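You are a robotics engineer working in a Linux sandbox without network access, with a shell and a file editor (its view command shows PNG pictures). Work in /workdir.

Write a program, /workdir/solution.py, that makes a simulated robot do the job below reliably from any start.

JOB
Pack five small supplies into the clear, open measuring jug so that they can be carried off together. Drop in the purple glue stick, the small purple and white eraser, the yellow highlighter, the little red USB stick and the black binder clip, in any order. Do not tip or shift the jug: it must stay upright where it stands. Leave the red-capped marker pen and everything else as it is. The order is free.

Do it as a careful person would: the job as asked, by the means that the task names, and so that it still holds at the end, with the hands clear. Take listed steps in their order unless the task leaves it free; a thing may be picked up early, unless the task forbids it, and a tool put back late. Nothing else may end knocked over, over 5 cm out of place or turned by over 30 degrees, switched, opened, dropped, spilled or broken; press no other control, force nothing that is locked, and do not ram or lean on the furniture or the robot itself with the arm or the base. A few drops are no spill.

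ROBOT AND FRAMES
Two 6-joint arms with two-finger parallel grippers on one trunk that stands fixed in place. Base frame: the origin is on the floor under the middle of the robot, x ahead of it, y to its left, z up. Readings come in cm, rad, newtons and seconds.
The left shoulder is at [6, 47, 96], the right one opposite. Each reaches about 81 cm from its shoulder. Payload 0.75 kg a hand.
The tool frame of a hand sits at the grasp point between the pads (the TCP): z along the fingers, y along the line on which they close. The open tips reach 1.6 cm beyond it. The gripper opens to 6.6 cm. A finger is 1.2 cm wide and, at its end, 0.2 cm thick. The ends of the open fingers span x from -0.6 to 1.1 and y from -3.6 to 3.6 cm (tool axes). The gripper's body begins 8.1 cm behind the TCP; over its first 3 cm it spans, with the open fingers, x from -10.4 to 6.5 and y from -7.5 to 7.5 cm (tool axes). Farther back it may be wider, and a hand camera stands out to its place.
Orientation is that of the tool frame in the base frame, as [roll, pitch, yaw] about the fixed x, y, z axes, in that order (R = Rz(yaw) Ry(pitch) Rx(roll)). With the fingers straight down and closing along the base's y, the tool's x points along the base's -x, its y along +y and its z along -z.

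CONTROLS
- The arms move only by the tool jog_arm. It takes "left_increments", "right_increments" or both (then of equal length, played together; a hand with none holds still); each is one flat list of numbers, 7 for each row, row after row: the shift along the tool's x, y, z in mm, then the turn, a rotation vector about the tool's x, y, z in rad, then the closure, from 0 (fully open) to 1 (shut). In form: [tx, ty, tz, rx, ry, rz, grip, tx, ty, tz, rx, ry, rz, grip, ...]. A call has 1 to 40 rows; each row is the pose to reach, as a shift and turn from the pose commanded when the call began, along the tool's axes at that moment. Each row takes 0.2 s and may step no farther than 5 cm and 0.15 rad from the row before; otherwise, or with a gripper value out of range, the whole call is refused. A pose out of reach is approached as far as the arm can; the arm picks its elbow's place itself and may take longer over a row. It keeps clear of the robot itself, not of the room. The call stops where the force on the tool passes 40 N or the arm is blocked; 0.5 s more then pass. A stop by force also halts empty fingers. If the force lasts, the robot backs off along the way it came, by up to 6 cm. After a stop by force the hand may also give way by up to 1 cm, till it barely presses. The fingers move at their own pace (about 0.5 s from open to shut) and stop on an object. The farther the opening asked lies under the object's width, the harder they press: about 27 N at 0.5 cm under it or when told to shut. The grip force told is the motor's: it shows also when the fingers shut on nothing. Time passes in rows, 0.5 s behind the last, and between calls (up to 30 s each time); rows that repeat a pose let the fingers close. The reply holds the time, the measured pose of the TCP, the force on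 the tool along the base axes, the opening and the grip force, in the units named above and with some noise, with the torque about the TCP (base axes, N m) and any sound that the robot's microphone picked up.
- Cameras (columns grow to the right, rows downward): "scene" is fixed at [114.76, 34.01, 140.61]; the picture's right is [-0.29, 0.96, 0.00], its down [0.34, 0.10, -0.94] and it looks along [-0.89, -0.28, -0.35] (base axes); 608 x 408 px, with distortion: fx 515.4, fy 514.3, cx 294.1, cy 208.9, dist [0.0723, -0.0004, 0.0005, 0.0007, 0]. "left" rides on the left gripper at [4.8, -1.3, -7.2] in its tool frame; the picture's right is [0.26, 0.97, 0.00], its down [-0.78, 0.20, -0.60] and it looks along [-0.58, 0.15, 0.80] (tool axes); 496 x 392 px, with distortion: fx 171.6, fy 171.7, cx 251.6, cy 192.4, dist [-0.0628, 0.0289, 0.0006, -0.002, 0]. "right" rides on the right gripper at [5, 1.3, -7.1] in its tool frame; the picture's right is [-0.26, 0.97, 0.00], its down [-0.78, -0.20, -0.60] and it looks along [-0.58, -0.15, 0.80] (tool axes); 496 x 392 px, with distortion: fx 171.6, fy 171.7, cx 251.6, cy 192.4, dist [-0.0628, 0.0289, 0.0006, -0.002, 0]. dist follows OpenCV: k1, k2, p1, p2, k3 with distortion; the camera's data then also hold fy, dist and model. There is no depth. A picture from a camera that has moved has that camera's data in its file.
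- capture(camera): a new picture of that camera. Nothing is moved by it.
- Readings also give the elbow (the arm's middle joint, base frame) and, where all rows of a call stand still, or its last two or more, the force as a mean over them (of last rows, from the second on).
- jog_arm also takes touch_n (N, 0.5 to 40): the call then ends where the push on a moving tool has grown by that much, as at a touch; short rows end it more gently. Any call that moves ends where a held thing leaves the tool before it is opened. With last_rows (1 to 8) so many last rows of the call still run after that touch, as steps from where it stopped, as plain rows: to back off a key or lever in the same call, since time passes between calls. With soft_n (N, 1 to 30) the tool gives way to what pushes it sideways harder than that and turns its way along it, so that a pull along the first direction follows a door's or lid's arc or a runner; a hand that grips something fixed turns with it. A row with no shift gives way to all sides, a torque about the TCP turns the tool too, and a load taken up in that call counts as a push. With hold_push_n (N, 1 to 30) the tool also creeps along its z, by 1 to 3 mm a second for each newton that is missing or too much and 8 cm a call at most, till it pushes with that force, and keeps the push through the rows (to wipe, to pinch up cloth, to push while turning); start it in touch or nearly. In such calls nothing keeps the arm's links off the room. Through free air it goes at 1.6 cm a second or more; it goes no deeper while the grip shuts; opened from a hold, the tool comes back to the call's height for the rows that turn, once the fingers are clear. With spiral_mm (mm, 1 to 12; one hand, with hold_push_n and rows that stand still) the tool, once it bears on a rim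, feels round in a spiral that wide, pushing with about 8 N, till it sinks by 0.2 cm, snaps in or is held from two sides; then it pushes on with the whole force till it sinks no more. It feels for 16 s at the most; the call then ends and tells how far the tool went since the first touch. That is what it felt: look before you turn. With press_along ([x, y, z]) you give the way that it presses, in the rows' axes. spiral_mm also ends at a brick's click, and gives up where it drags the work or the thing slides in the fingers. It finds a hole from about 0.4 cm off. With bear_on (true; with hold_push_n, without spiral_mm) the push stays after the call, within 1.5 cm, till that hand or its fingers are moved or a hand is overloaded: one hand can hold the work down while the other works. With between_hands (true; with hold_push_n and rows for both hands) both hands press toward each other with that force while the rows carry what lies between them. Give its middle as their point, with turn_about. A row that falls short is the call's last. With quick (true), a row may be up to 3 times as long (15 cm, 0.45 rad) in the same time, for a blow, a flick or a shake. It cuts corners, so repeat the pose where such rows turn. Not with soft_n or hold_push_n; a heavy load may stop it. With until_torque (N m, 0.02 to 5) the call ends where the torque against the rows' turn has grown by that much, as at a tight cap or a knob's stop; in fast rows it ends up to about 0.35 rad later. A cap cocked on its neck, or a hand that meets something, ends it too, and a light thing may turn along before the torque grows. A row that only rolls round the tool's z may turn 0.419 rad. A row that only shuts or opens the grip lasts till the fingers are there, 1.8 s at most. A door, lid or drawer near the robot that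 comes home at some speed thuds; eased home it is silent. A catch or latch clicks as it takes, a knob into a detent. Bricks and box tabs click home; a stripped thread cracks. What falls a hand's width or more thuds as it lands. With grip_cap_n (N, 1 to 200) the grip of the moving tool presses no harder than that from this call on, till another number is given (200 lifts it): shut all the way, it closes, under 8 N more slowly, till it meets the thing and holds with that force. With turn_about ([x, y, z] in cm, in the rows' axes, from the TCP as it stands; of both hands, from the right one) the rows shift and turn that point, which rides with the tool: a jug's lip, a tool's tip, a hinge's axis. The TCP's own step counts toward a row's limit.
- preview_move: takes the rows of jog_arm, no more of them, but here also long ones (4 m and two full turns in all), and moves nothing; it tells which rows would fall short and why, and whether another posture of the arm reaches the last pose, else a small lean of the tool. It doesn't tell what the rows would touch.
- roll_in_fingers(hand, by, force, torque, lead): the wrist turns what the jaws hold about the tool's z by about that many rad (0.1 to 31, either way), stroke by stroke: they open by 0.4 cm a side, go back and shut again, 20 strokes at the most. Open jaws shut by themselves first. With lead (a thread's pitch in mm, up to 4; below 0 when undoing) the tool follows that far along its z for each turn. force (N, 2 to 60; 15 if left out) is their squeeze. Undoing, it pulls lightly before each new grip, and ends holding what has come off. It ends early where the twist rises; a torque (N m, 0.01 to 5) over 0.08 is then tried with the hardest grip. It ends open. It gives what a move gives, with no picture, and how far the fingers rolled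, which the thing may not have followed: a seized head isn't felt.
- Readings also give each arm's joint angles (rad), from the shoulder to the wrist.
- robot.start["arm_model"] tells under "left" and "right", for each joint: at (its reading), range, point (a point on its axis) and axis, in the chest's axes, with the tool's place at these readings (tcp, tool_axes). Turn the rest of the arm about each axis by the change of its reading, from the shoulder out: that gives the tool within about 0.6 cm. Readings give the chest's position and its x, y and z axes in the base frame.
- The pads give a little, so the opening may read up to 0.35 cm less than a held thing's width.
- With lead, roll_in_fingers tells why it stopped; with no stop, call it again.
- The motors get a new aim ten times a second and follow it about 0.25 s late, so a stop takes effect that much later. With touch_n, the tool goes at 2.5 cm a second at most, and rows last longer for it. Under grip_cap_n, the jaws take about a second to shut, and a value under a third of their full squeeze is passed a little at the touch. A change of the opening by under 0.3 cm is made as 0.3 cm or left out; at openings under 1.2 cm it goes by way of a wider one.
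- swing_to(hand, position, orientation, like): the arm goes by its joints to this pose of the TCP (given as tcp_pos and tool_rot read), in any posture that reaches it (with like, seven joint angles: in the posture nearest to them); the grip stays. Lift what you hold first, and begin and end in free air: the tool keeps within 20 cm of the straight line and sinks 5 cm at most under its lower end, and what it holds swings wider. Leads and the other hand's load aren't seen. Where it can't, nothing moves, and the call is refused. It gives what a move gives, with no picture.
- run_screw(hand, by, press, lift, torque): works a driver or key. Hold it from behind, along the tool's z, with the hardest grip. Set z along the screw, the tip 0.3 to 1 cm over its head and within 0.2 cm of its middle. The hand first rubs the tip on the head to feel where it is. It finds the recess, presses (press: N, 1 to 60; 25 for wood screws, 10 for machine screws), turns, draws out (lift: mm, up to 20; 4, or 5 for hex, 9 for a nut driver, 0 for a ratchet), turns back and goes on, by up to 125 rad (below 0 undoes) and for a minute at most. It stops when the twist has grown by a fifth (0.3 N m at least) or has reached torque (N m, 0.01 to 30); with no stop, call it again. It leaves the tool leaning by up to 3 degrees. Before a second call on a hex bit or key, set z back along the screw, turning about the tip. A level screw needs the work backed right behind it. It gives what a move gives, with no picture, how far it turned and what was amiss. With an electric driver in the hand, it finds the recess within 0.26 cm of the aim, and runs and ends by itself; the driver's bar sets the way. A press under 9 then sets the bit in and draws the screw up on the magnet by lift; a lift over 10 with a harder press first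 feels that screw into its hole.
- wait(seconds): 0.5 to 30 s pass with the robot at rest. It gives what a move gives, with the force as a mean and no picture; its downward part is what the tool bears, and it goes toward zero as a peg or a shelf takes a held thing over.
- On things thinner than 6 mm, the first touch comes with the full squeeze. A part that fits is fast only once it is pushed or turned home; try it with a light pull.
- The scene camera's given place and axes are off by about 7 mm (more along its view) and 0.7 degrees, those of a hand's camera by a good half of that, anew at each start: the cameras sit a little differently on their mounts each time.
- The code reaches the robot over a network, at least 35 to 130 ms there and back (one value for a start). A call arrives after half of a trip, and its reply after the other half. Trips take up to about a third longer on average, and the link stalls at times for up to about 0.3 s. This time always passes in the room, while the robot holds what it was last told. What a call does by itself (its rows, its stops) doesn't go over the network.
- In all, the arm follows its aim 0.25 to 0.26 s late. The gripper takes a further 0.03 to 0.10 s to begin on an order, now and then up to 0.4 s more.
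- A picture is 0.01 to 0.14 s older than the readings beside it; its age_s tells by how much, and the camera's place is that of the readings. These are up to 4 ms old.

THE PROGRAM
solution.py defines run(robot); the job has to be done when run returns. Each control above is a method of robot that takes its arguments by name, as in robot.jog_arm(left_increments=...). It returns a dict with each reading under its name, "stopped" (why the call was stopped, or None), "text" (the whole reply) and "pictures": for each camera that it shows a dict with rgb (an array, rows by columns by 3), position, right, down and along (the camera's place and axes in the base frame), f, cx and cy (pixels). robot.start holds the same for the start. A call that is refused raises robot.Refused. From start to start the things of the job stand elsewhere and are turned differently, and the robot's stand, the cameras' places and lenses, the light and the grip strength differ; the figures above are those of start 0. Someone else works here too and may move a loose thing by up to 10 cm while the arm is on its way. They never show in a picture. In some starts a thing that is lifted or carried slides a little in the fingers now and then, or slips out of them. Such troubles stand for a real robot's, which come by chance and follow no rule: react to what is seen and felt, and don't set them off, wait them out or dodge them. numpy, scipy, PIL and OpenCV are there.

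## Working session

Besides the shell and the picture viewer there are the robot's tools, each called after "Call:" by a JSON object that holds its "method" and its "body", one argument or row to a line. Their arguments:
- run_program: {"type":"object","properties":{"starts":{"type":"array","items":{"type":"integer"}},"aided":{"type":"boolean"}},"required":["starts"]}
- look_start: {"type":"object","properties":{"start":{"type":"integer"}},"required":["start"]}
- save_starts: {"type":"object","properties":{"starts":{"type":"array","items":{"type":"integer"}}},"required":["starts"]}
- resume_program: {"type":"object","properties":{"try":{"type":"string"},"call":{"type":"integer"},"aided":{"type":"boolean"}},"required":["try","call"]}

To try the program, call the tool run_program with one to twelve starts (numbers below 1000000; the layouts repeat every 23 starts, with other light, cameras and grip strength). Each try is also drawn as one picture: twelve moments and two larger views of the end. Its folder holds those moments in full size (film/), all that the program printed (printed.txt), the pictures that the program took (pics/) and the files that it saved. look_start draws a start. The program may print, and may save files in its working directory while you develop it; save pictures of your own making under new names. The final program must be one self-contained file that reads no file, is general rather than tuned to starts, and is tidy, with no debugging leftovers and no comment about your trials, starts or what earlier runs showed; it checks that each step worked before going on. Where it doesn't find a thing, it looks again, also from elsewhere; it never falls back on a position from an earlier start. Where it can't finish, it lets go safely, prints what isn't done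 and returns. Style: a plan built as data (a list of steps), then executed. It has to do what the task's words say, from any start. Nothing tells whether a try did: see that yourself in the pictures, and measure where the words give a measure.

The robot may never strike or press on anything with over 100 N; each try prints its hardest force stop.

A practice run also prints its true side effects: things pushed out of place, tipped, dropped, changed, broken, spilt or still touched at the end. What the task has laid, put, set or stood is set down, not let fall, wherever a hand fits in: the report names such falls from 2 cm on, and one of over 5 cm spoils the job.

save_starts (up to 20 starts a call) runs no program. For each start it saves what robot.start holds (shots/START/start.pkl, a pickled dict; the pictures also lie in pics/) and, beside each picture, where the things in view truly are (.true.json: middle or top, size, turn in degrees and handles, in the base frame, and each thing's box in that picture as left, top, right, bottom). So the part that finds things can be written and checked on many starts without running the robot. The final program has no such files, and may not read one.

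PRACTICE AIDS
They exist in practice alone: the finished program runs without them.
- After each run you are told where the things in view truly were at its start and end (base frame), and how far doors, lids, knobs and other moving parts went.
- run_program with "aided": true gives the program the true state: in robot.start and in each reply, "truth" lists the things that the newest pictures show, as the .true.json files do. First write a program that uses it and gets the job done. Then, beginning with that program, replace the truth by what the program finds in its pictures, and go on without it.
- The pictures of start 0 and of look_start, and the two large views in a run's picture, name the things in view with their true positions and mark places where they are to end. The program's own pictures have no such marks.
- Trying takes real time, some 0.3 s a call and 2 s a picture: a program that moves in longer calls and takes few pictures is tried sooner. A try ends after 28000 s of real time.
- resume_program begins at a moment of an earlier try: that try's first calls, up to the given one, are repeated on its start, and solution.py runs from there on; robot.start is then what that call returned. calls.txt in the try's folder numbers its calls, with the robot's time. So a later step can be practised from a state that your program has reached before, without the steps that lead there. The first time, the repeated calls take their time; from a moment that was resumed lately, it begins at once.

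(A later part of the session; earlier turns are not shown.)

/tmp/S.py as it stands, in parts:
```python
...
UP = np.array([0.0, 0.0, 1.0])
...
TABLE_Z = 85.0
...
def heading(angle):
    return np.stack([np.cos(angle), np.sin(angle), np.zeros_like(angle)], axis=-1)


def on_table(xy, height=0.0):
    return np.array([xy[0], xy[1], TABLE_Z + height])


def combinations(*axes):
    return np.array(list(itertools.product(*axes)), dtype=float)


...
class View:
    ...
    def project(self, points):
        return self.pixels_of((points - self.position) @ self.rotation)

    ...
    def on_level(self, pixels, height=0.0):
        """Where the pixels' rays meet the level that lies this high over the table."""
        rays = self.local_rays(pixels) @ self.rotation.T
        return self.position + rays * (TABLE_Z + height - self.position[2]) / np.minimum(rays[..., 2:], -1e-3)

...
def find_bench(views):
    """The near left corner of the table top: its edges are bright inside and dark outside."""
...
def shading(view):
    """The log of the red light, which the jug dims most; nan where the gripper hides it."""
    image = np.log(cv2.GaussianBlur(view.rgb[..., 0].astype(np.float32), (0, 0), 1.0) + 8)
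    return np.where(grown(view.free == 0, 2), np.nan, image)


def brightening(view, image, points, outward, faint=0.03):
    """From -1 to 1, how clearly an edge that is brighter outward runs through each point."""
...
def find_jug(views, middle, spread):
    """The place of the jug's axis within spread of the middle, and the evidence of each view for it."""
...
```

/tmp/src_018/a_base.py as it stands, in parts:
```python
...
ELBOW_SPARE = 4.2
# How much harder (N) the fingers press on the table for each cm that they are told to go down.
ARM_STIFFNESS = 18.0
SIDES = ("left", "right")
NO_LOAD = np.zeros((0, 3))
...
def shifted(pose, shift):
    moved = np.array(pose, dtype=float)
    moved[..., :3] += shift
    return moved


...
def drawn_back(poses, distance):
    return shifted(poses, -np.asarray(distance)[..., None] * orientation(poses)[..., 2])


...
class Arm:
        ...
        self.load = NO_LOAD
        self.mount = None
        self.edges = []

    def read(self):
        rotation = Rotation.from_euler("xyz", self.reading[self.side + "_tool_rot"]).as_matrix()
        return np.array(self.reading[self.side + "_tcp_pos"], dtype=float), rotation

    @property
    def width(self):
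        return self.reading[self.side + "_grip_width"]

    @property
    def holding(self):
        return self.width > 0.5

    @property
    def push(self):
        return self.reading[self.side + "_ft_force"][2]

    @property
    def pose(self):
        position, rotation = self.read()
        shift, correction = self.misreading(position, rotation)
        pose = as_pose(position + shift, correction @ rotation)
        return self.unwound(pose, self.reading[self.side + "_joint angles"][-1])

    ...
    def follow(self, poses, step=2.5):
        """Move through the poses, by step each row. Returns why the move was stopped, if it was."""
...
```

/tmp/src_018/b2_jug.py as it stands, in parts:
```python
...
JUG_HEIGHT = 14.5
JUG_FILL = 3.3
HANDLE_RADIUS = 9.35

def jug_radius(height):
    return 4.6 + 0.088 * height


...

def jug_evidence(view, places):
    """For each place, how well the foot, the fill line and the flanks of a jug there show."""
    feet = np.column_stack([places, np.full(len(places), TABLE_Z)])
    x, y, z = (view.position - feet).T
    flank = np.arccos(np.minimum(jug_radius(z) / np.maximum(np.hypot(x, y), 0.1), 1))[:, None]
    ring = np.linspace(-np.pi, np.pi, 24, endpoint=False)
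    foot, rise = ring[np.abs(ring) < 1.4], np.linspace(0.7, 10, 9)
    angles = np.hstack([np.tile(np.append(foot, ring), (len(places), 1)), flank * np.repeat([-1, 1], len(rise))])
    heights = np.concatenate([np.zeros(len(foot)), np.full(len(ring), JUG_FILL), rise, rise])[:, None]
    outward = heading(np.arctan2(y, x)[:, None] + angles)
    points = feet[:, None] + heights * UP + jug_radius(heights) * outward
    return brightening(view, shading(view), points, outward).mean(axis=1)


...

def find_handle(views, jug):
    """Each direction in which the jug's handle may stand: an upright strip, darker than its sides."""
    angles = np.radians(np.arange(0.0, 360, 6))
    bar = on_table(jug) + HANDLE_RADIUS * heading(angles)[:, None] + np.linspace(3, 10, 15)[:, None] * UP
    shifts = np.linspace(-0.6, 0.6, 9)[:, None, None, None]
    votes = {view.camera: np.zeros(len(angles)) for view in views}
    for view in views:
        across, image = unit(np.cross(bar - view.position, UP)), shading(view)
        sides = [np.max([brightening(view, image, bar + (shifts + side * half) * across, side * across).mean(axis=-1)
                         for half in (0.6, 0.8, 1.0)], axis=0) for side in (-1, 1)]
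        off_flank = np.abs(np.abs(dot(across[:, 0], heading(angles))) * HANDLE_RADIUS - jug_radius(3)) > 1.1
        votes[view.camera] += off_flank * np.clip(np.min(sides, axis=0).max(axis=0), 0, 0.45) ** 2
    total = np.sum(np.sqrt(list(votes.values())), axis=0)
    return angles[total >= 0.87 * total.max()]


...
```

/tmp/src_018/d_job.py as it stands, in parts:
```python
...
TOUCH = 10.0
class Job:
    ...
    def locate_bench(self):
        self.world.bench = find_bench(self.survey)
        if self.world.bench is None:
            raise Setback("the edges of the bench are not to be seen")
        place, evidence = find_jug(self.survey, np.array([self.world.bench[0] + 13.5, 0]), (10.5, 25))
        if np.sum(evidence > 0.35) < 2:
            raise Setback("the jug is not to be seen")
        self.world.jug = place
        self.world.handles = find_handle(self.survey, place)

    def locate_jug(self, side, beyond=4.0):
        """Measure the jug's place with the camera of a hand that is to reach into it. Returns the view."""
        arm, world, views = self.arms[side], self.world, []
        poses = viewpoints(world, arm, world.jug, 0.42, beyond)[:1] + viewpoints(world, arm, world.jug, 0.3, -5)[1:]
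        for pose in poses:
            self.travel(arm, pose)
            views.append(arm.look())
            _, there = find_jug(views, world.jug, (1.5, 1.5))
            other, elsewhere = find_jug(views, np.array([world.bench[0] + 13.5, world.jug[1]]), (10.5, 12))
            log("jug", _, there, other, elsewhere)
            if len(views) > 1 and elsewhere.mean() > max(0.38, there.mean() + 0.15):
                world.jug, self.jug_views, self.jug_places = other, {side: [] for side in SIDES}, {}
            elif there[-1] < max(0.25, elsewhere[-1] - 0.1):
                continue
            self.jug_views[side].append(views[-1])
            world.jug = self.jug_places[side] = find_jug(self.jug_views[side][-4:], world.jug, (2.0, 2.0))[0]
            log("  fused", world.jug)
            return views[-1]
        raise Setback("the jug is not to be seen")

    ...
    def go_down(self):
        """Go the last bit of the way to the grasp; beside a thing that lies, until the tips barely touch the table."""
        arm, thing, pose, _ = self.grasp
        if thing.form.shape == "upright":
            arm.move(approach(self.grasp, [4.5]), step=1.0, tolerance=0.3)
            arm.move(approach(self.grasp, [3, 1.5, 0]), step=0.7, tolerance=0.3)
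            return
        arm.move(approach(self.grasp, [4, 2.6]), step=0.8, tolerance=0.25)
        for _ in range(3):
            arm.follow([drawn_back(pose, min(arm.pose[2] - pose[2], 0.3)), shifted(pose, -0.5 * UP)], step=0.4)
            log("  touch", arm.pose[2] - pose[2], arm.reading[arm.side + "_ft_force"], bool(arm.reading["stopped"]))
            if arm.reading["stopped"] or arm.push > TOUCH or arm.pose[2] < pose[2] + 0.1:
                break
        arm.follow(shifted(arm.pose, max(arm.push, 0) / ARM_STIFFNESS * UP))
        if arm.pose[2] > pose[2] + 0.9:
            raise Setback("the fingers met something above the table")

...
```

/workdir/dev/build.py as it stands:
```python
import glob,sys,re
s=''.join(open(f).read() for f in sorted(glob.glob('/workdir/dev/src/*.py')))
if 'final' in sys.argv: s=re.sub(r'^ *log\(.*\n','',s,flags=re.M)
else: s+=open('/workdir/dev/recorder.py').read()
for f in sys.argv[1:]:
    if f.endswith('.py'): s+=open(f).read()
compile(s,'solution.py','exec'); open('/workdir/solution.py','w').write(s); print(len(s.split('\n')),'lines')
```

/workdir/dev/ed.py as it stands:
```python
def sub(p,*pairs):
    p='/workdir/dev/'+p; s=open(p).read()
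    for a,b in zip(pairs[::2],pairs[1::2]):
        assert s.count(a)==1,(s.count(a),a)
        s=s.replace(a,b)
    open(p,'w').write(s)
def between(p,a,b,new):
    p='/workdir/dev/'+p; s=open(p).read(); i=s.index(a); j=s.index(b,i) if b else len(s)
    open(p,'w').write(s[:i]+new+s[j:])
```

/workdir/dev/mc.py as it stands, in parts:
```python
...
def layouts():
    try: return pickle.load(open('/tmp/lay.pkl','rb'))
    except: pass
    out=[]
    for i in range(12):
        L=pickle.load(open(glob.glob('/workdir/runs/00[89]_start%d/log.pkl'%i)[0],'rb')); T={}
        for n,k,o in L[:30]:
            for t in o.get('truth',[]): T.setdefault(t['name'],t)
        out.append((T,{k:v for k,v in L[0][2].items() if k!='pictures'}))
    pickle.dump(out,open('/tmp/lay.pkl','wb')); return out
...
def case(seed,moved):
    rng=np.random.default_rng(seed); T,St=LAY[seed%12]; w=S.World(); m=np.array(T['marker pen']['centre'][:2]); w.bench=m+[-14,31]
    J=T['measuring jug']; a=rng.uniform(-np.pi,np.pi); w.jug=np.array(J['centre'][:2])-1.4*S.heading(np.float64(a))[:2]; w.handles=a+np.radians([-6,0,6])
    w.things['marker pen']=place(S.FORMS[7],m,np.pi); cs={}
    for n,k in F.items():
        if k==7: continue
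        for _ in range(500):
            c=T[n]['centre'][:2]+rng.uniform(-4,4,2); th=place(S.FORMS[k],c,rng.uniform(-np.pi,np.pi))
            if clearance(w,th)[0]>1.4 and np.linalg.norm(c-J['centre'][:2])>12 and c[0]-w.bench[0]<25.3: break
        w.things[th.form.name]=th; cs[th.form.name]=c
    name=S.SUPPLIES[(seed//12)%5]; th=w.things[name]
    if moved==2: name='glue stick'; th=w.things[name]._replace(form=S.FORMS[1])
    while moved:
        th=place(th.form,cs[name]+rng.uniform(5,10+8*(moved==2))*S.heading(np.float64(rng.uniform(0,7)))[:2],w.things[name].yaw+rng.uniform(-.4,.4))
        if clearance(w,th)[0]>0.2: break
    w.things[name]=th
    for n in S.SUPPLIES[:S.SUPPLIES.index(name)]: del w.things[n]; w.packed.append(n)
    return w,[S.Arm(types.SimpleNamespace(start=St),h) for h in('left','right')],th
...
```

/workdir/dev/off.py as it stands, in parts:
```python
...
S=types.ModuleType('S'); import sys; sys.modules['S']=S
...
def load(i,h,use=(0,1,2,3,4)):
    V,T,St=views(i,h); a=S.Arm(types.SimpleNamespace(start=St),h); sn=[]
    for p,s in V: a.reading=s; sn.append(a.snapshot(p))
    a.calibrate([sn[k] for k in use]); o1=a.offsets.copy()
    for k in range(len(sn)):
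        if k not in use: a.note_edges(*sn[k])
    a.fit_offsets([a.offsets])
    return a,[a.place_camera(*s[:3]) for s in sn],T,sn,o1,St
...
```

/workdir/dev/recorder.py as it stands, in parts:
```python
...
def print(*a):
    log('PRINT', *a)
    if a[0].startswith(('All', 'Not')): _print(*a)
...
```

View /workdir/pics/z.png

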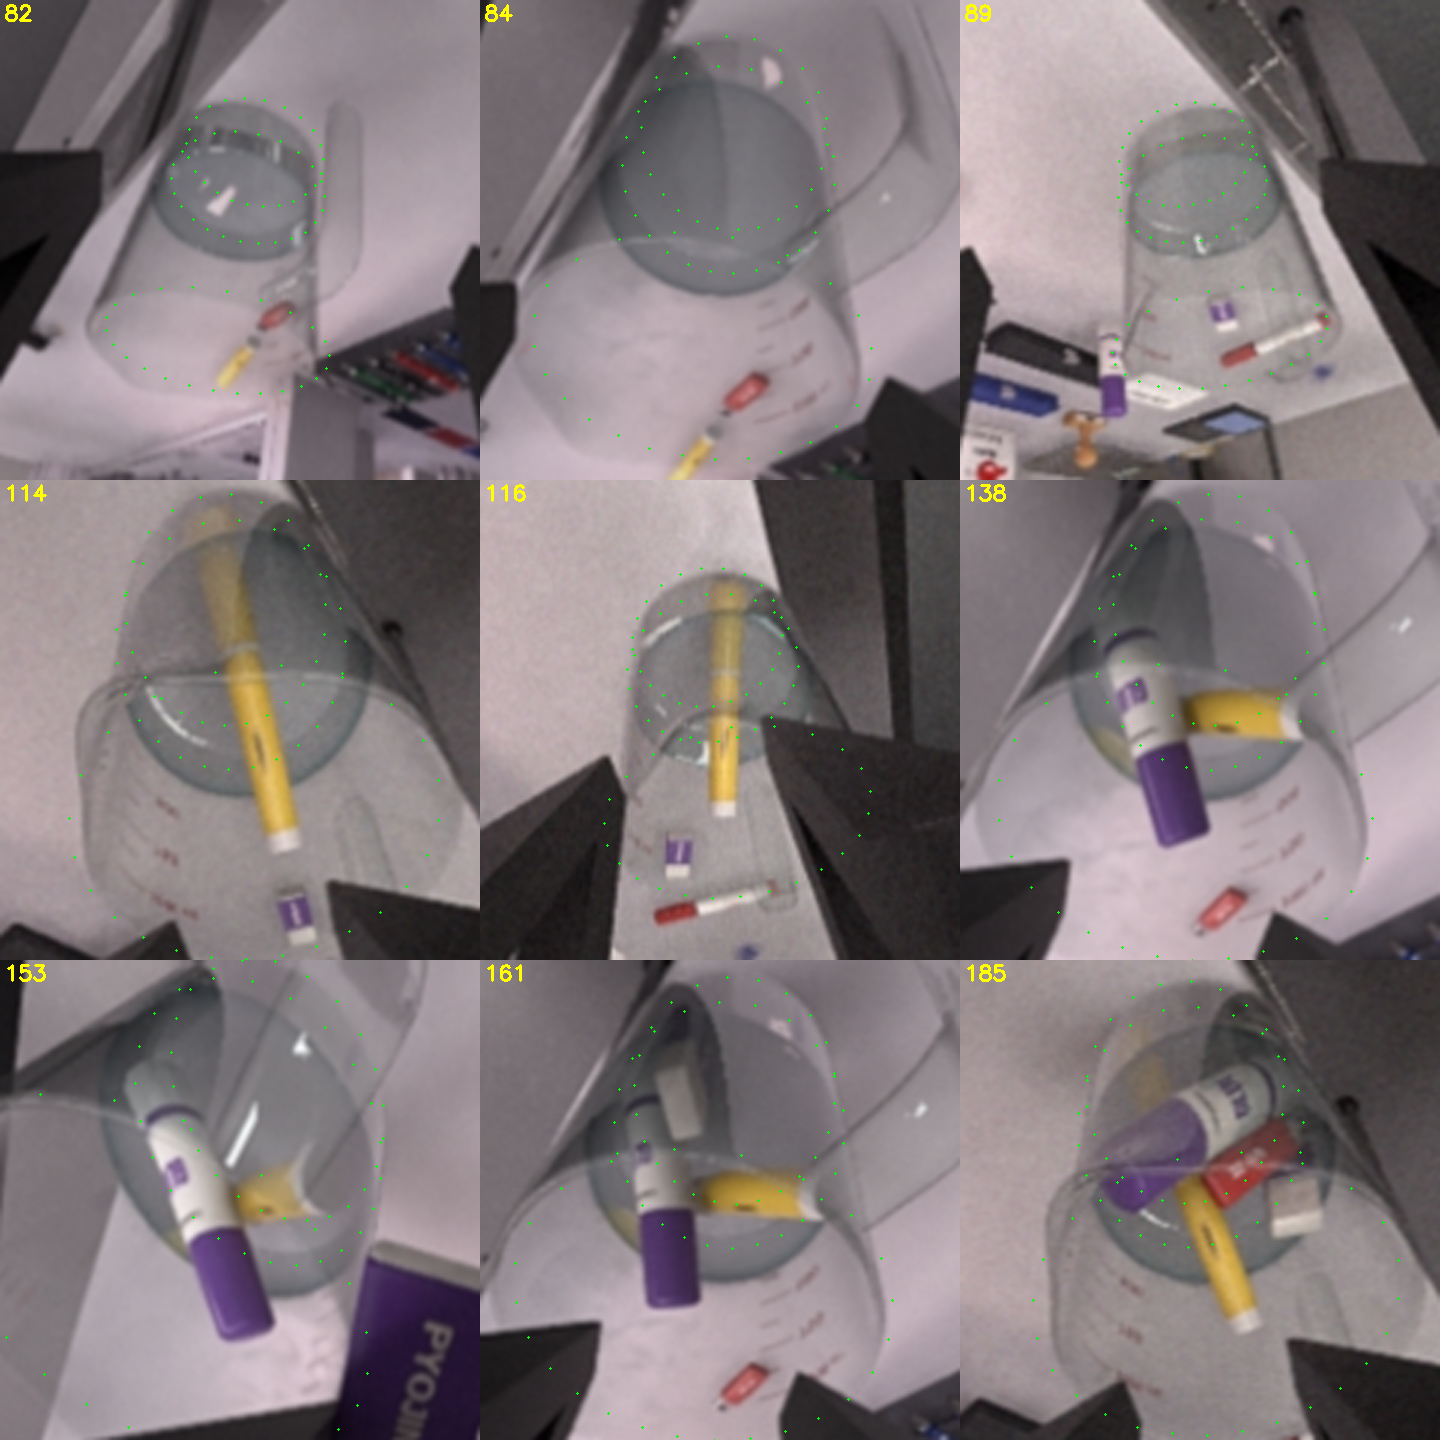

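```bash
cd /workdir/dev && cat > fill.py <<'EOF'
import pickle,numpy as np
from off import S
np.set_printoptions(precision=2,suppress=True,linewidth=200)
D=pickle.load(open('/tmp/jugs.pkl','rb')); R={}
for run,d in D.items():
    out=[]
    for f in np.arange(2,6.1,.2):
        S.JUG_FILL=f; e=[];p=[]
        for h in('left','right'):
            q,ev=S.find_jug([v for v in d['close'][:4] if v.camera==h],d['jug'],(1,1)); e+=list(ev); p.append(q-d['jug'])
        out.append((np.mean(e),f,np.linalg.norm(p,axis=1).max()))
    R.setdefault(int(run.split('start')[1])%23,[]).append('%.2f fill %.1f err %.1f'%max(out))
for k in sorted(R): print(k,' | '.join(R[k]))
EOF
time python fill.py
```

```text
0 0.73 fill 4.6 err 0.4 | 0.71 fill 4.6 err 0.4 | 0.70 fill 4.8 err 0.4
1 0.76 fill 4.4 err 0.6 | 0.74 fill 4.4 err 0.5 | 0.74 fill 4.2 err 0.6
2 0.74 fill 4.6 err 0.8 | 0.74 fill 4.6 err 0.8 | 0.72 fill 4.6 err 0.9
3 0.71 fill 4.8 err 1.0 | 0.66 fill 4.6 err 1.2 | 0.71 fill 4.6 err 1.1
4 0.75 fill 4.4 err 1.1 | 0.73 fill 4.6 err 1.3 | 0.72 fill 4.8 err 1.3
5 0.77 fill 4.6 err 0.8 | 0.72 fill 4.8 err 0.8 | 0.76 fill 4.6 err 0.8
6 0.71 fill 4.4 err 0.4 | 0.68 fill 4.4 err 0.4
7 0.72 fill 4.4 err 0.5 | 0.75 fill 4.6 err 0.6
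8 0.75 fill 4.4 err 0.6 | 0.74 fill 4.4 err 0.5
9 0.71 fill 4.6 err 0.4 | 0.76 fill 4.4 err 0.3
10 0.69 fill 4.4 err 0.6 | 0.71 fill 4.4 err 0.6
11 0.71 fill 4.6 err 0.6 | 0.72 fill 4.6 err 0.6
12 0.70 fill 4.6 err 0.3
13 0.75 fill 4.6 err 0.4
14 0.64 fill 4.6 err 0.5
15 0.75 fill 4.6 err 0.8
16 0.59 fill 4.6 err 0.5 | 0.63 fill 4.6 err 0.6
17 0.76 fill 4.4 err 0.9
18 0.77 fill 4.6 err 1.2
19 0.71 fill 4.6 err 0.4
20 0.69 fill 4.6 err 0.6
21 0.71 fill 4.4 err 0.4
22 0.75 fill 4.6 err 0.6
real	0m19.817s
user	0m19.342s
sys	0m0.476s
```

```bash
cd /workdir/dev && cat > fill2.py <<'EOF'
import pickle,numpy as np
from off import S
from scipy.optimize import minimize
np.set_printoptions(precision=2,suppress=True,linewidth=200)
D=pickle.load(open('/tmp/jugs.pkl','rb')); S.JUG_FILL=4.55; G=[]
for run,d in D.items():
    for h in('left','right'):
        V=[v for v in d['close'][:4] if v.camera==h]; q,_=S.find_jug(V,d['jug'],(1,1))
        W=[v for v in d['close'][4:] if v.camera==h]
        G.append((q,[(v,S.shading(v)) for v in V],[(v,S.shading(v)) for v in W[-2:]]))
def ring(v,im,q,z,r,a):
    x,y=v.position[:2]-q; o=S.heading(np.arctan2(y,x)+a); return S.brightening(v,im,S.on_table(q,z)+r*o,o)
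full=np.linspace(-np.pi,np.pi,24,endpoint=False)
for which in(1,2):
    print('fill ring: rows z, cols r',np.arange(4.6,5.3,.1))
    for z in np.arange(4.1,5.5,.2): print('%.1f'%z,np.array([np.mean([ring(v,im,g[0],z,r,full).mean() for g in G for v,im in g[which]]) for r in np.arange(4.6,5.3,.1)]))
print('by angle',np.degrees(full)); print(np.mean([ring(v,im,g[0],4.55,4.95,full) for g in G for v,im in g[1]],0))
for r in(4.4,4.5,4.6,4.7,4.8): print('foot',r,np.mean([ring(v,im,g[0],0,r,full) for g in G for v,im in g[1]],0))
for r in(5.6,5.75,5.9,6.05): print('rim',r,np.mean([ring(v,im,g[0],14.5,r,full) for g in G for v,im in g[1]],0))
EOF
time python fill2.py
```

```text
fill ring: rows z, cols r [4.6 4.7 4.8 4.9 5.  5.1 5.2 5.3]
4.1 [-0.08  0.05  0.18  0.28  0.38  0.45  0.52  0.56]
4.3 [-0.12  0.07  0.26  0.42  0.5   0.55  0.56  0.57]
4.5 [-0.1   0.13  0.34  0.49  0.57  0.58  0.57  0.56]
4.7 [-0.01  0.18  0.36  0.48  0.55  0.57  0.57  0.55]
4.9 [0.09 0.21 0.32 0.42 0.5  0.54 0.54 0.51]
5.1 [0.15 0.22 0.29 0.36 0.42 0.46 0.46 0.43]
5.3 [0.19 0.23 0.27 0.3  0.33 0.35 0.35 0.33]
5.5 [0.2  0.22 0.24 0.24 0.23 0.22 0.24 0.25]
fill ring: rows z, cols r [4.6 4.7 4.8 4.9 5.  5.1 5.2 5.3]
4.1 [0.12 0.17 0.18 0.17 0.14 0.13 0.12 0.13]
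4.3 [0.07 0.14 0.17 0.18 0.16 0.15 0.16 0.18]
4.5 [0.01 0.09 0.16 0.19 0.2  0.2  0.22 0.25]
4.7 [-0.05  0.04  0.13  0.21  0.25  0.28  0.3   0.33]
4.9 [-0.09 -0.    0.11  0.23  0.32  0.37  0.4   0.41]
5.1 [-0.1  -0.01  0.11  0.26  0.38  0.45  0.48  0.47]
5.3 [-0.06  0.02  0.15  0.29  0.42  0.5   0.52  0.51]
5.5 [-0.    0.08  0.2   0.32  0.43  0.5   0.53  0.51]
by angle [-180. -165. -150. -135. -120. -105.  -90.  -75.  -60.  -45.  -30.  -15.    0.   15.   30.   45.   60.   75.   90.  105.  120.  135.  150.  165.]
[0.76 0.74 0.64 0.5  0.43 0.29 0.78 0.92 0.78 0.21 0.34 0.15 0.13 0.17 0.27 0.23 0.85 0.92 0.84 0.35 0.57 0.57 0.74 0.84]
foot 4.4 [ 0.03 -0.   -0.02 -0.04 -0.09 -0.15  0.35  0.75  0.64  0.67  0.71  0.78  0.88  0.86  0.8   0.67  0.69  0.79  0.39 -0.07 -0.    0.08  0.09  0.06]
foot 4.5 [ 0.03 -0.   -0.02 -0.04 -0.1  -0.12  0.5   0.81  0.67  0.69  0.75  0.82  0.92  0.89  0.84  0.72  0.73  0.84  0.49 -0.05 -0.01  0.07  0.09  0.06]
foot 4.6 [ 0.03  0.   -0.01 -0.04 -0.1  -0.1   0.61  0.84  0.68  0.7   0.77  0.84  0.92  0.89  0.85  0.75  0.76  0.87  0.58 -0.02 -0.03  0.06  0.08  0.06]
foot 4.7 [ 0.03  0.01 -0.01 -0.03 -0.11 -0.04  0.66  0.83  0.66  0.68  0.76  0.83  0.88  0.86  0.84  0.77  0.77  0.88  0.65  0.03 -0.05  0.05  0.08  0.06]
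foot 4.8 [ 0.04  0.01 -0.01 -0.02 -0.12  0.03  0.68  0.77  0.62  0.63  0.7   0.77  0.8   0.78  0.79  0.75  0.77  0.86  0.67  0.09 -0.07  0.04  0.08  0.07]
rim 5.6 [ 0.06  0.06 -0.01 -0.03 -0.08 -0.09 -0.15 -0.21 -0.25 -0.39 -0.34 -0.21 -0.26 -0.12 -0.21 -0.4  -0.24 -0.12 -0.03 -0.04 -0.01  0.    0.06  0.05]
rim 5.75 [ 0.08  0.07 -0.04 -0.05 -0.09 -0.13 -0.17 -0.23 -0.14 -0.32 -0.43 -0.35 -0.38 -0.23 -0.27 -0.18 -0.02 -0.04 -0.01 -0.07 -0.01  0.02  0.06  0.05]
rim 5.9 [ 0.08  0.05 -0.06 -0.08 -0.11 -0.15 -0.16 -0.15  0.04 -0.06 -0.43 -0.29 -0.28 -0.18 -0.31 -0.09  0.15  0.04 -0.02 -0.08 -0.03  0.02  0.03  0.03]
rim 6.05 [ 0.06  0.01 -0.07 -0.08 -0.14 -0.14 -0.16 -0.07  0.09 -0.01 -0.39 -0.15 -0.16 -0.07 -0.32 -0.06  0.15  0.03  0.01 -0.07 -0.05  0.02  0.03  0.  ]
real	0m5.429s
user	0m4.561s
sys	0m0.917s
```

```bash
cd /workdir/dev && python - <<'EOF'
from ed import *
sub('src/b2_jug.py','JUG_FILL = 3.3\n','# The water in the jug stands between these heights: it rises as things go in.\nWATER_LEVELS = (4.6, 5.3)\n')
between('src/b2_jug.py','def jug_evidence','def find_handle','''def jug_evidence(view, bench, places):
    """For each place, how well the foot, the flanks and the water line of a jug there show against the table."""
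    feet = np.column_stack([places, np.full(len(places), TABLE_Z)])
    x, y, z = (view.position - feet).T
    image = shading(view)

    def shown(angles, heights):
        outward = heading(np.arctan2(y, x)[:, None] + angles)
        points = feet[:, None] + heights * UP + jug_radius(heights) * outward
        on_bench = view.on_level(view.project(points + 0.3 * outward))[..., 0] > bench[0]
        return brightening(view, image, points, outward) * on_bench

    tangent = np.arccos(np.minimum(jug_radius(z) / np.maximum(np.hypot(x, y), 0.1), 1))[:, None]
    ring = np.linspace(-np.pi, np.pi, 24, endpoint=False)
    foot = shown(ring[np.abs(ring) < 1.4], 0.0).mean(axis=1)
    flanks = np.mean([shown(side * tangent, np.linspace(0.7, 10, 9)[:, None]) for side in (-1, 1)], axis=(0, 2))
    water = np.max([shown(ring, level).mean(axis=1) for level in WATER_LEVELS], axis=0)
    return 0.25 * foot + 0.35 * flanks + 0.4 * water


def find_jug(views, bench, middle, spread):
    """The place of the jug's axis within spread of the middle, and the evidence of each view for it."""
    for span, step in ((spread, 0.5), ((0.6, 0.6), 0.1)):
        places = middle + combinations(*(np.arange(-half, half + 0.01, step) for half in span))
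        evidence = np.array([jug_evidence(view, bench, places) for view in views])
        best = np.sum(np.maximum(evidence, 0) ** 2, axis=0).argmax()
        middle = places[best]
    return middle, evidence[:, best]


''')
EOF
time python jugev.py
```

```text
1.68 019_start16 depth 4.7 0.91 [0.53 0.46 0.32 0.3 ] false 0.54 [0.47 0.13 0.13] [12.75 17.5 ]
1.73 019_start39 depth 4.9 0.85 [0.51 0.37 0.35 0.32] false 0.50 [0.41 0.19 0.14] [12.62 17.5 ]
1.80 011_start32 depth 13.3 1.01 [0.66 0.56 0.36 0.35] false 0.56 [0.55 0.09 0.04] [ 3.25 25.81]
1.85 016_start100 depth 10.3 1.31 [0.8  0.63 0.49 0.44] false 0.71 [0.39 0.36 0.34] [-1.31 -3.84]
1.96 011_start31 depth 10.3 1.26 [0.76 0.65 0.51 0.37] false 0.65 [0.4  0.37 0.22] [-1.3  -3.84]
1.97 016_start92 depth 7.0 1.12 [0.57 0.51 0.5  0.4 ] false 0.57 [0.49 0.25 0.07] [-2.54 12.69]
2.12 011_start27 depth 10.7 1.21 [0.82 0.65 0.39 0.29] false 0.57 [0.33 0.3  0.24] [ 5.29 15.8 ]
2nd best view true [0.37 0.46 0.5  0.51 0.53 0.53] false [0.32 0.34 0.36 0.37]
fused true [0.85 0.91 1.01 1.06 1.06 1.12] false [0.57 0.58 0.65 0.71]
0 6 0 48 err [0.54 0.91 1.26 1.41] ev [0.28 0.36 0.59] lead [-0.14  0.04  0.32]
0 6 1 29 err [0.41 0.64 0.76 0.94] ev [0.33 0.36 0.5 ] lead [-0.12 -0.02  0.21]
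6 9 0 80 err [0.44 0.95 1.27 1.35] ev [0.53 0.62 0.7 ] lead [0.15 0.23 0.38]
6 9 1 45 err [0.36 0.9  1.17 1.2 ] ev [0.56 0.57 0.75] lead [0.23 0.28 0.41]
9 30 0 249 err [0.51 0.94 1.21 1.62] ev [0.51 0.58 0.7 ] lead [0.02 0.22 0.38]
9 30 1 142 err [0.45 0.81 1.   1.21] ev [0.31 0.55 0.73] lead [0.06 0.22 0.4 ]
real	1m49.183s
user	1m36.863s
sys	0m11.786s
```

```bash
cd /workdir/dev && cat > jug2.py <<'EOF'
import pickle,sys,numpy as np
from off import S
np.set_printoptions(precision=2,suppress=True,linewidth=200)
D=pickle.load(open('/tmp/jugs.pkl','rb'))
for run,d in D.items():
    b=d['bench']
    for v in d['close']:
        t=v.T['measuring jug']; j=(t['centre']-1.4*S.heading(np.radians(t['yaw'])))[:2]
        p,(e,)=S.find_jug([v],b,j,(1.5,1.5))
        if e<0.47:
            q,(f,)=S.find_jug([v],b,np.array([b[0]+13.5,j[1]]),(10.5,12))
            print(run,v.call,v.camera,v.loaded,p-j,'%.2f'%e,q-j,'%.2f'%f,'cam',v.position-S.on_table(j))
EOF
python jug2.py
```

```text
011_start29 138 right True [ 0.  -0.7] 0.31 [ 0.33 -0.2 ] 0.30 cam [ -2.03 -22.1   24.3 ]
011_start29 140 right True [-0.5 -0.5] 0.38 [-0.37 -0.4 ] 0.39 cam [  1.19 -23.93  24.62]
011_start33 139 right True [ 0.  -0.4] 0.46 [ 0.29 -0.1 ] 0.53 cam [ -3.27 -13.69  26.51]
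016_start79 159 right True [ 0.4 -0.5] 0.38 [ 0.41 -0.6 ] 0.39 cam [  6.28 -18.65  28.57]
016_start79 161 right True [ 0.2 -0.4] 0.39 [ 0.21 -0.4 ] 0.39 cam [ 12.56 -15.49  27.76]
019_start16 22 left False [-0.4 -0.2] 0.46 [-0.35 -0.2 ] 0.46 cam [-13.32  22.03  27.05]
019_start16 51 right False [-0.6  0.3] 0.44 [6.25 2.7 ] 0.44 cam [ -7.4  -10.49  27.65]
019_start16 53 right False [-0.2  0.2] 0.47 [-0.05  0.1 ] 0.47 cam [ -4.15 -18.27  28.98]
019_start16 121 left True [-0.2 -0.5] 0.42 [ 3.15 -4.6 ] 0.39 cam [-1.67 13.64 27.23]
019_start16 145 right True [ 0. -0.] 0.35 [3.65 5.9 ] 0.47 cam [ -1.54 -13.9   27.61]
019_start16 155 right False [0.  1.3] 0.33 [4.05 2.1 ] 0.47 cam [ -7.58 -10.47  27.24]
019_start16 179 right True [ 0.1 -0.1] 0.39 [0.55 1.9 ] 0.35 cam [ -1.61 -13.85  26.96]
019_start16 187 right False [-1.1  0.5] 0.28 [4.05 2.1 ] 0.46 cam [ -7.71 -10.46  27.31]
019_start39 116 right False [0.1 0.1] 0.46 [ 0.02 -0.  ] 0.49 cam [ -3.61 -17.9   28.72]
019_start39 138 left False [-0.5 -0.2] 0.38 [-0.28 -0.4 ] 0.34 cam [-6.94 10.25 27.02]
019_start39 153 left True [-0.3 -0.1] 0.33 [12.72 -5.  ] 0.39 cam [-0.41 13.37 26.85]
019_start39 161 left False [-0.3 -0.4] 0.37 [-0.28 -0.4 ] 0.38 cam [-6.8  10.33 26.52]
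019_start39 175 right True [-0.2  0.3] 0.41 [-0.18  0.3 ] 0.41 cam [ -0.73 -13.71  27.17]
019_start39 185 right False [-0.4  0.6] 0.35 [-0.38  0.6 ] 0.35 cam [ -7.08 -10.55  26.91]
019_start39 198 right True [-0.1  0.2] 0.41 [-0.08  0.2 ] 0.40 cam [ -0.55 -14.36  26.63]
019_start39 207 right False [0.2 1.4] 0.42 [0.22 1.4 ] 0.42 cam [ -7.09 -10.69  27.09]
```

```bash
cd /workdir/dev && python - <<'EOF'
from ed import *
between('src/b2_jug.py','    def shown(angles','def find_jug','''    def shown(angles, heights):
        outward = heading(np.arctan2(y, x)[:, None] + angles)
        points = feet[:, None] + heights * UP + jug_radius(heights) * outward
        against_table = view.on_level(view.project(points + 0.3 * outward))[..., 0] > bench[0]
        edges = brightening(view, image, points, outward) * against_table
        return edges.mean(axis=1) / (0.35 + 0.65 * against_table.mean(axis=1))

    tangent = np.arccos(np.minimum(jug_radius(z) / np.maximum(np.hypot(x, y), 0.1), 1))[:, None]
    ring = np.linspace(-np.pi, np.pi, 24, endpoint=False)
    sides, heights = combinations((-1, 1), np.linspace(0.7, 10, 9)).T
    foot, flanks = shown(ring[np.abs(ring) < 1.4], 0.0), shown(sides * tangent, heights[:, None])
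    water = np.max([shown(ring, level) for level in WATER_LEVELS], axis=0)
    return 0.25 * foot + 0.35 * flanks + 0.4 * water


''')
sub('src/d_job.py','find_jug(self.survey, np.array([self.world.bench[0] + 13.5, 0]), (10.5, 25))','find_jug(self.survey, bench, np.array([bench[0] + 13.5, 0]), (10.5, 25))',
'''        self.world.bench = find_bench(self.survey)
        if self.world.bench is None:''','''        bench = self.world.bench = find_bench(self.survey)
        if bench is None:''',
'find_jug(views, world.jug, (1.5, 1.5))','find_jug(views, world.bench, world.jug, (1.5, 1.5))',
'find_jug(views, np.array','find_jug(views, world.bench, np.array',
'max(0.38, there.mean() + 0.15)','max(0.5, there.mean() + 0.25)',
'max(0.25, elsewhere[-1] - 0.1)','max(0.25, elsewhere[-1] - 0.15)',
'''            world.jug = self.jug_places[side] = find_jug(self.jug_views[side][-4:], world.jug, (2.0, 2.0))[0]
''','''            world.jug, _ = find_jug(self.jug_views[side][-6:], world.bench, world.jug, (2.0, 2.0))
            self.jug_places[side] = world.jug
''')
EOF
time python jugev.py; python jug2.py | tail -12; grep -h touch /workdir/runs/01[69]*/log.txt | wc -l; python calls.py 019_start16 170 176;  python calls.py 019_start39 190 196
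```

```text
1.80 011_start32 depth 13.3 1.01 [0.66 0.56 0.36 0.35] false 0.56 [0.55 0.09 0.04] [ 3.25 25.81]
1.84 016_start92 depth 7.0 1.15 [0.59 0.52 0.51 0.43] false 0.63 [0.51 0.34 0.09] [-2.54 12.69]
1.85 016_start100 depth 10.3 1.31 [0.8  0.63 0.49 0.44] false 0.71 [0.39 0.36 0.34] [-1.31 -3.84]
1.96 011_start31 depth 10.3 1.26 [0.76 0.65 0.51 0.37] false 0.65 [0.4  0.37 0.22] [-1.3  -3.84]
2.03 011_start23 depth 7.0 1.21 [0.71 0.57 0.51 0.42] false 0.60 [0.43 0.37 0.14] [-2.48 12.69]
2.09 019_start16 depth 4.7 1.13 [0.66 0.58 0.36 0.36] false 0.54 [0.47 0.13 0.13] [12.75 17.5 ]
2.10 019_start39 depth 4.9 1.04 [0.62 0.45 0.44 0.38] false 0.50 [0.41 0.19 0.14] [12.62 17.5 ]
2nd best view true [0.45 0.52 0.55 0.56 0.56 0.57] false [0.36 0.37 0.37 0.37]
fused true [1.01 1.04 1.09 1.13 1.13 1.14] false [0.61 0.63 0.65 0.71]
0 6 0 48 err [0.57 0.85 1.07 1.21] ev [0.35 0.43 0.66] lead [-0.06  0.12  0.35]
0 6 1 29 err [0.45 0.73 0.87 0.94] ev [0.41 0.43 0.59] lead [-0.02  0.05  0.27]
6 9 0 80 err [0.44 0.95 1.27 1.35] ev [0.53 0.62 0.7 ] lead [0.15 0.23 0.38]
6 9 1 45 err [0.36 0.9  1.17 1.2 ] ev [0.56 0.57 0.75] lead [0.23 0.25 0.41]
9 30 0 249 err [0.51 0.94 1.21 1.62] ev [0.51 0.58 0.7 ] lead [0.02 0.22 0.38]
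9 30 1 142 err [0.45 0.81 1.   1.21] ev [0.31 0.55 0.73] lead [0.06 0.22 0.4 ]
011_start29 138 right True [ 0.  -0.7] 0.31 [ 0.33 -0.2 ] 0.30 cam [ -2.03 -22.1   24.3 ]
011_start29 140 right True [-0.5 -0.5] 0.38 [-0.37 -0.4 ] 0.39 cam [  1.19 -23.93  24.62]
016_start79 159 right True [ 0.4 -0.6] 0.42 [ 0.41 -0.6 ] 0.44 cam [  6.28 -18.65  28.57]
016_start79 161 right True [ 0.2 -0.4] 0.44 [ 0.21 -0.4 ] 0.44 cam [ 12.56 -15.49  27.76]
019_start16 145 right True [-0.5  0.4] 0.44 [3.65 5.9 ] 0.47 cam [ -1.54 -13.9   27.61]
019_start16 155 right False [-0.8  0.6] 0.35 [4.05 2.1 ] 0.47 cam [ -7.58 -10.47  27.24]
019_start16 187 right False [-1.1  0.5] 0.38 [4.05 2.1 ] 0.46 cam [ -7.71 -10.46  27.31]
019_start39 138 left False [-0.5 -0.2] 0.47 [-0.48 -0.2 ] 0.47 cam [-6.94 10.25 27.02]
019_start39 153 left True [-0.3 -0.1] 0.41 [12.72 -5.  ] 0.39 cam [-0.41 13.37 26.85]
019_start39 185 right False [-0.4  0.6] 0.43 [-0.38  0.6 ] 0.43 cam [ -7.08 -10.55  26.91]
019_start39 207 right False [-1.   0.5] 0.44 [-0.98  0.5 ] 0.43 cam [ -7.09 -10.69  27.09]
103
170 250.0 r 7 [ 31.43 -42.86  92.22] [179.  -2.  75.] F [ 1. -1.  7.] w 5.98 [ 0.14 -0.24  2.31  0.04  1.03  1.95] 
171 capture {'camera': 'right'}
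172 251.7 r 4 [ 31.47 -42.83  89.29] [179.  -2.  73.] F [ 1. -0.  8.] w 5.98 [ 0.14 -0.17  2.36  0.03  0.92  2.  ] 
173 253.9 r 8 [ 31.55 -42.89  86.61] [179.  -2.  72.] F [-1. -1. 35.] w 6.08 [ 0.14 -0.11  2.4   0.03  0.81  2.  ] 
174 254.7 r 1 [ 30.83 -42.94  86.88] [-180.   -1.   72.] F [  0.  -1. -11.] w 5.98 [ 0.14 -0.12  2.4   0.03  0.85  2.  ] 
175 256.1 r 3 [ 30.9  -42.93  87.06] [-180.   -1.   72.] F [-1.  1. -4.] w 3.1 [ 0.14 -0.12  2.4   0.03  0.86  2.  ] 
176 257.7 r 5 [ 31.75 -42.87  92.89] [-180.   -1.   72.] F [ -0.  -0. -11.] w 3.1 [ 0.14 -0.22  2.26  0.03  1.09  2.  ] 
190 283.2 r 1 [ 27.69 -37.91  92.11] [-180.    2. -114.] F [-2. -1.  6.] w 6.0 [ 0.37 -0.31  2.38  0.03  1.04 -0.8 ] 
191 capture {'camera': 'right'}
192 284.7 r 4 [ 27.67 -37.82  89.2 ] [-179.    2. -115.] F [1. 1. 7.] w 6.0 [ 0.39 -0.25  2.44  0.02  0.92 -0.77] 
193 286.9 r 8 [ 27.64 -37.89  86.62] [-180.    2. -115.] F [-6. -2. 32.] w 5.95 [ 0.38 -0.18  2.48  0.03  0.81 -0.78] 
194 287.6 r 1 [ 27.05 -38.06  86.89] [ 179.    1. -115.] F [ -0.  -1. -11.] w 6.0 [ 0.38 -0.19  2.48  0.03  0.85 -0.78] 
195 289.0 r 3 [ 27.13 -38.07  87.1 ] [ 179.    1. -115.] F [ 5.  1. -1.] w 3.1 [ 0.38 -0.2   2.48  0.03  0.86 -0.78] 
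196 290.8 r 6 [ 31.75 -38.12  93.51] [-180.    2. -115.] F [-11.  -3.  -4.] w 3.1 [ 0.31 -0.2   2.23  0.03  1.09 -0.84] 
real	1m36.007s
user	1m25.457s
sys	0m10.206s
```

```bash
cd /workdir/dev && cat > touch.py <<'EOF'
import pickle,glob,re,sys,numpy as np
R=[]
for f in sorted(sum((glob.glob('/workdir/runs/%s/log.txt'%a) for a in sys.argv[1:]),[])):
    L=pickle.load(open(f[:-3]+'pkl','rb'))
    for l in open(f):
        if ' touch ' in l:
            i=int(l.split()[0]); n,k,o=L[i]; h='left' if 'left_increments' in k else 'right'
            p=np.array(o[h+'_tcp_pos']); r=np.hypot(p[0]-6,abs(p[1])-47)
            R.append((r,float(l.split()[3]),L[i-1][2][h+'_ft_force'][2],o[h+'_ft_force'][2],L[i+1][2][h+'_ft_force'][2],L[i+2][2][h+'_tcp_pos'][2]-p[2],np.linalg.norm(L[i+2][2][h+'_tcp_pos'][:2]-p[:2])))
R=np.array(sorted(R)); np.set_printoptions(precision=2,suppress=True,linewidth=200)
print(R[R[:,0]<37])
for lo,hi in((37,42),(42,48),(48,55),(55,80)):
    a=R[(R[:,0]>lo)&(R[:,0]<hi)]; print(lo,hi,len(a),np.median(a,0),a.max(0))
EOF
python touch.py '016*' '019*' '015*'
```

```text
[[ 23.48  -0.01   7.2   32.   -11.3    0.48   0.54]
 [ 25.88  -0.02   8.2   35.4  -11.1    0.45   0.65]
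 [ 28.66  -0.04   6.    23.4   -7.6    0.14   0.45]
 [ 29.93  -0.06   5.6   20.6   -4.6    0.07   0.41]
 [ 30.96  -0.03   8.2   26.4   -5.7    0.11   0.41]
 [ 32.13   0.01   5.8   24.8   -4.3    0.06   0.45]
 [ 32.46  -0.01   7.1   23.3    0.     0.06   0.38]
 [ 32.93   0.1    6.8   25.2   -5.7    0.1    0.43]
 [ 34.52   0.04   7.7   24.4   -1.2    0.06   0.38]
 [ 35.48   0.06   6.1   24.    -2.8    0.03   0.34]
 [ 35.5    0.02   7.3   23.3   -1.7    0.04   0.57]
 [ 35.52  -0.05   6.7   22.7   -1.3    0.01   0.29]
 [ 35.54   0.     7.1   22.    -2.6    0.04   0.32]
 [ 35.68  -0.01   6.6   23.9   -2.8    0.03   0.4 ]
 [ 36.02  -0.     6.4   22.8   -1.5    0.03   0.28]
 [ 36.02   0.04   6.    20.6   -1.9    0.08   0.33]
 [ 36.58  -0.05   5.7   21.4   -0.4    0.05   0.2 ]
 [ 36.65  -0.04   7.5   20.9   -1.5    0.09   0.39]
 [ 36.81  -0.04   5.6   20.8   -0.3    0.07   0.41]
 [ 36.82  -0.22   6.7   16.7   -4.     0.02   0.39]]
37 42 28 [39.47  0.01  6.   19.7  -0.4   0.03  0.25] [41.85  0.1   8.6  23.1  20.2   0.06  0.4 ]
42 48 70 [44.95  0.02  5.9  16.95  1.3   0.01  0.16] [47.94  0.19  9.2  25.5  15.2   0.14  0.4 ]
48 55 35 [50.33  0.04  4.9  12.6   2.3   0.    0.13] [54.44  0.21  9.2  18.8  15.8   0.06  0.23]
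55 80 21 [58.95  0.1   3.4   8.7   3.3  -0.03  0.14] [66.78  0.2  10.   14.4  12.2   0.03  0.31]
```

```bash
cd /workdir/dev && python - <<'EOF'
from ed import *
sub('src/a_base.py','''# How much harder (N) the fingers press on the table for each cm that they are told to go down.
ARM_STIFFNESS = 18.0
''','',
'''    @property
    def shape(self):''','''    @property
    def stiffness(self):
        """How much harder (N) the fingers press for each cm that they are told to go down; more near the shoulder."""
        return np.interp(np.linalg.norm(self.pose[:2] - self.shoulder[:2]), [20, 46], [52, 18])

    @property
    def shape(self):''')
sub('src/d_job.py','''        for _ in range(3):
            arm.follow([drawn_back(pose, min(arm.pose[2] - pose[2], 0.3)), shifted(pose, -0.5 * UP)], step=0.4)
''','''        touching = shifted(pose, -0.9 * TOUCH / arm.stiffness * UP)
        for _ in range(3):
            arm.follow([drawn_back(pose, min(arm.pose[2] - pose[2], 0.3)), touching], step=0.4)
''','ARM_STIFFNESS','arm.stiffness')
EOF
sed -n 40,80p mc.py; python - <<'EOF'
import pickle,numpy as np,glob
L=pickle.load(open('/workdir/runs/019_start16/log.pkl','rb')); m=L[0][2]['arm_model']['right']; print(m['range']); 
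for i in range(23):
    f=glob.glob('/workdir/runs/00[89]_start%d/log.txt'%i) or glob.glob('/workdir/runs/019_start%d/log.txt'%(i+23))
    L=pickle.load(open(f[0][:-3]+'pkl','rb')); T={}
    for n,k,o in L[:30]:
        for t in o.get('truth',[]): T.setdefault(t['name'],t)
    b=np.array(T['marker pen']['centre'][:2])+[-14,31]; J=T['measuring jug']; a=np.radians(J['yaw'])
    print(i,b,' '.join('%s %4.1f,%5.1f'%(n[:3],*(np.array(T[n]['centre'][:2])-b+[0,58]-(n[0]=='m')*1.4*np.array([np.cos(a),np.sin(a)]))) for n in('measuring jug','glue stick','eraser','highlighter','usb stick','binder clip')))
EOF
```

```text
    w.things[name]=th
    for n in S.SUPPLIES[:S.SUPPLIES.index(name)]: del w.things[n]; w.packed.append(n)
    return w,[S.Arm(types.SimpleNamespace(start=St),h) for h in('left','right')],th
LAY=layouts()
def one(a):
    seed,moved=a; w,arms,th=case(seed,moved); t=time.time()
    for w.caution in S.CAUTIONS[::6]:
        if S.plan_grasp(w,arms,th,[]): return seed,True,time.time()-t
    return seed,False,time.time()-t
if __name__=='__main__':
    from multiprocessing import Pool
    for moved in(0,1,2):
        with Pool(2) as p: R=p.map(one,[(s,moved) for s in range(int(sys.argv[1]))])
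        bad=[s for s,ok,t in R if not ok]; print('moved',moved,'infeasible',len(bad),'of',len(R),'time',np.percentile([r[2] for r in R],[50,90,100]))
        for s in bad:
            w,arms,th=case(s,moved); print('  ',s,th.form.name,(th.xy-w.bench)*[1,-1],'x %.0f'%th.xy[0],round(np.degrees(S.wrap(th.yaw))),'%.1f %s'%clearance(w,th),'from jug',th.xy-w.jug)
[[-3.05433, 3.05433], [-1.81514, 1.22173], [0.0, 0.0], [0.03491, 3.10669], [-3.05433, 3.05433], [-1.8326, 2.19911], [-3.05433, 3.05433]]
0 [30. 58.] mea  6.8,  0.8 glu 22.4,  4.6 era  5.3, 15.9 hig 19.6,-26.7 usb  3.3,-14.5 bin  9.0,-35.0
1 [30. 58.] mea 10.6,  1.1 glu 24.0, 20.9 era  4.3, 24.5 hig 17.8,-30.7 usb  3.3,-24.2 bin  9.3,-22.6
2 [30. 63.] mea 10.6, -1.2 glu 23.9, 20.2 era  5.8, 13.0 hig 20.6,-27.3 usb  9.6,-22.3 bin  3.7,-29.3
3 [35. 53.] mea  8.9, -0.5 glu 21.1, 14.4 era 20.0, 21.3 hig 23.7,-11.0 usb  5.2,-13.2 bin  6.7,-26.5
4 [30. 58.] mea 10.7, -1.3 glu 13.7, 17.8 era 14.2, 11.9 hig 18.8,-27.2 usb  8.3,-15.7 bin 10.4,-22.8
5 [30. 63.] mea 12.3, -2.3 glu 25.1, 10.3 era  8.9, 11.5 hig 18.6,-15.4 usb  8.1,-17.7 bin 22.3,-28.4
6 [30. 58.] mea 16.3,  7.9 glu 26.3, 25.7 era  1.5, 21.8 hig 13.3,-12.3 usb  4.8,-14.7 bin 19.3,-30.3
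7 [30. 53.] mea  9.6, -2.9 glu 24.5,  8.8 era  3.3,  9.5 hig 22.4,-32.4 usb 16.1,-19.2 bin  7.7,-20.6
8 [30. 63.] mea 10.3, -2.2 glu 23.0,  9.2 era  3.3, 15.3 hig 13.3,-28.7 usb 11.3,-18.0 bin 10.6,-39.3
9 [30. 58.] mea 13.1, -0.8 glu  4.5, 12.1 era 12.8, 21.5 hig 18.8,-16.7 usb  2.3,-20.4 bin 21.5,-28.7
10 [30. 53.] mea  5.3, -4.3 glu 24.2, 22.4 era  4.4, 14.2 hig 19.8,-28.1 usb 21.1,-17.5 bin  4.7,-35.2
11 [35. 53.] mea 18.0,  1.4 glu 24.0, 24.9 era 10.5, 12.4 hig 22.0,-12.4 usb  4.8, -9.7 bin 14.7,-29.9
12 [35. 63.] mea  8.7, -1.6 glu 25.1,  3.9 era  7.0, 19.2 hig 20.1,-21.6 usb  3.7,-22.2 bin  9.3,-21.2
13 [35. 63.] mea  5.7, -2.0 glu 24.2,  5.1 era  8.8, 13.5 hig 25.3,-30.5 usb 17.7,-15.6 bin  6.8,-39.3
14 [25. 63.] mea 14.0, -0.1 glu 22.9, 14.6 era 13.6, 11.8 hig 10.8,-24.0 usb 14.0,-14.1 bin  7.3,-37.5
15 [30. 63.] mea 11.4, -0.4 glu 10.3, 14.7 era  2.8, 22.3 hig 24.6,-10.6 usb  5.5,-17.5 bin 16.4,-33.8
16 [25. 58.] mea  4.6,  0.0 glu 24.6, 11.7 era 14.4, 17.8 hig 21.6,-24.4 usb 18.1,-13.3 bin  3.3,-36.8
17 [30. 63.] mea  9.0, -1.3 glu 25.1, 24.4 era  3.4, 18.7 hig 18.5,-17.5 usb  8.1,-25.3 bin 17.6,-30.4
18 [30. 58.] mea  7.1, -1.1 glu 26.2, 12.4 era 12.0, 17.2 hig 20.0,-30.7 usb 10.9,-17.2 bin  1.8,-32.8
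19 [30. 53.] mea  7.0,  0.5 glu  5.6, 11.4 era 12.5, 17.0 hig 19.1,-11.8 usb  3.0,-24.3 bin 20.4,-32.6
20 [25. 58.] mea  8.8, -0.7 glu 22.3, 19.3 era  5.0, 18.3 hig 15.4,-20.2 usb  5.3,-25.9 bin 12.5,-30.1
21 [35. 53.] mea 16.8,  1.9 glu 18.2, 21.7 era  4.5, 20.5 hig 19.6,-27.0 usb 17.9,-10.1 bin 16.1,-37.6
22 [30. 58.] mea 12.6,  1.3 glu 13.1, 17.8 era  2.7, 16.9 hig 15.7,-22.1 usb 13.3,-15.8 bin 19.6,-31.1
```

```bash
cd /workdir/dev && rm -f /tmp/lay.pkl /tmp/jugs.pkl && python - <<'EOF'
from ed import *
sub('mc.py','for i in range(12):','for i in range(23):',
"glob.glob('/workdir/runs/00[89]_start%d/log.pkl'%i)[0]","(glob.glob('/workdir/runs/00[89]_start%d/log.pkl'%i) or glob.glob('/workdir/runs/019_start%d/log.pkl'%(i+23)))[0]",
'LAY[seed%12]','LAY[seed%23]','(seed//12)%5','(seed//23)%5')
EOF
time timeout 570 python mc.py 460
```

```text
moved 0 infeasible 0 of 460 time [0.4 1.8 4.4]
moved 1 infeasible 1 of 460 time [0.6 2.4 9.6]
   443 binder clip [29.6 87.3] x 60 -178 0.8 cabinet from jug [ 12.8 -36.7]
real	9m30.019s
user	13m8.528s
sys	0m0.436s
```

```bash
cd /workdir/dev && python build.py
```

```text
1482 lines
```

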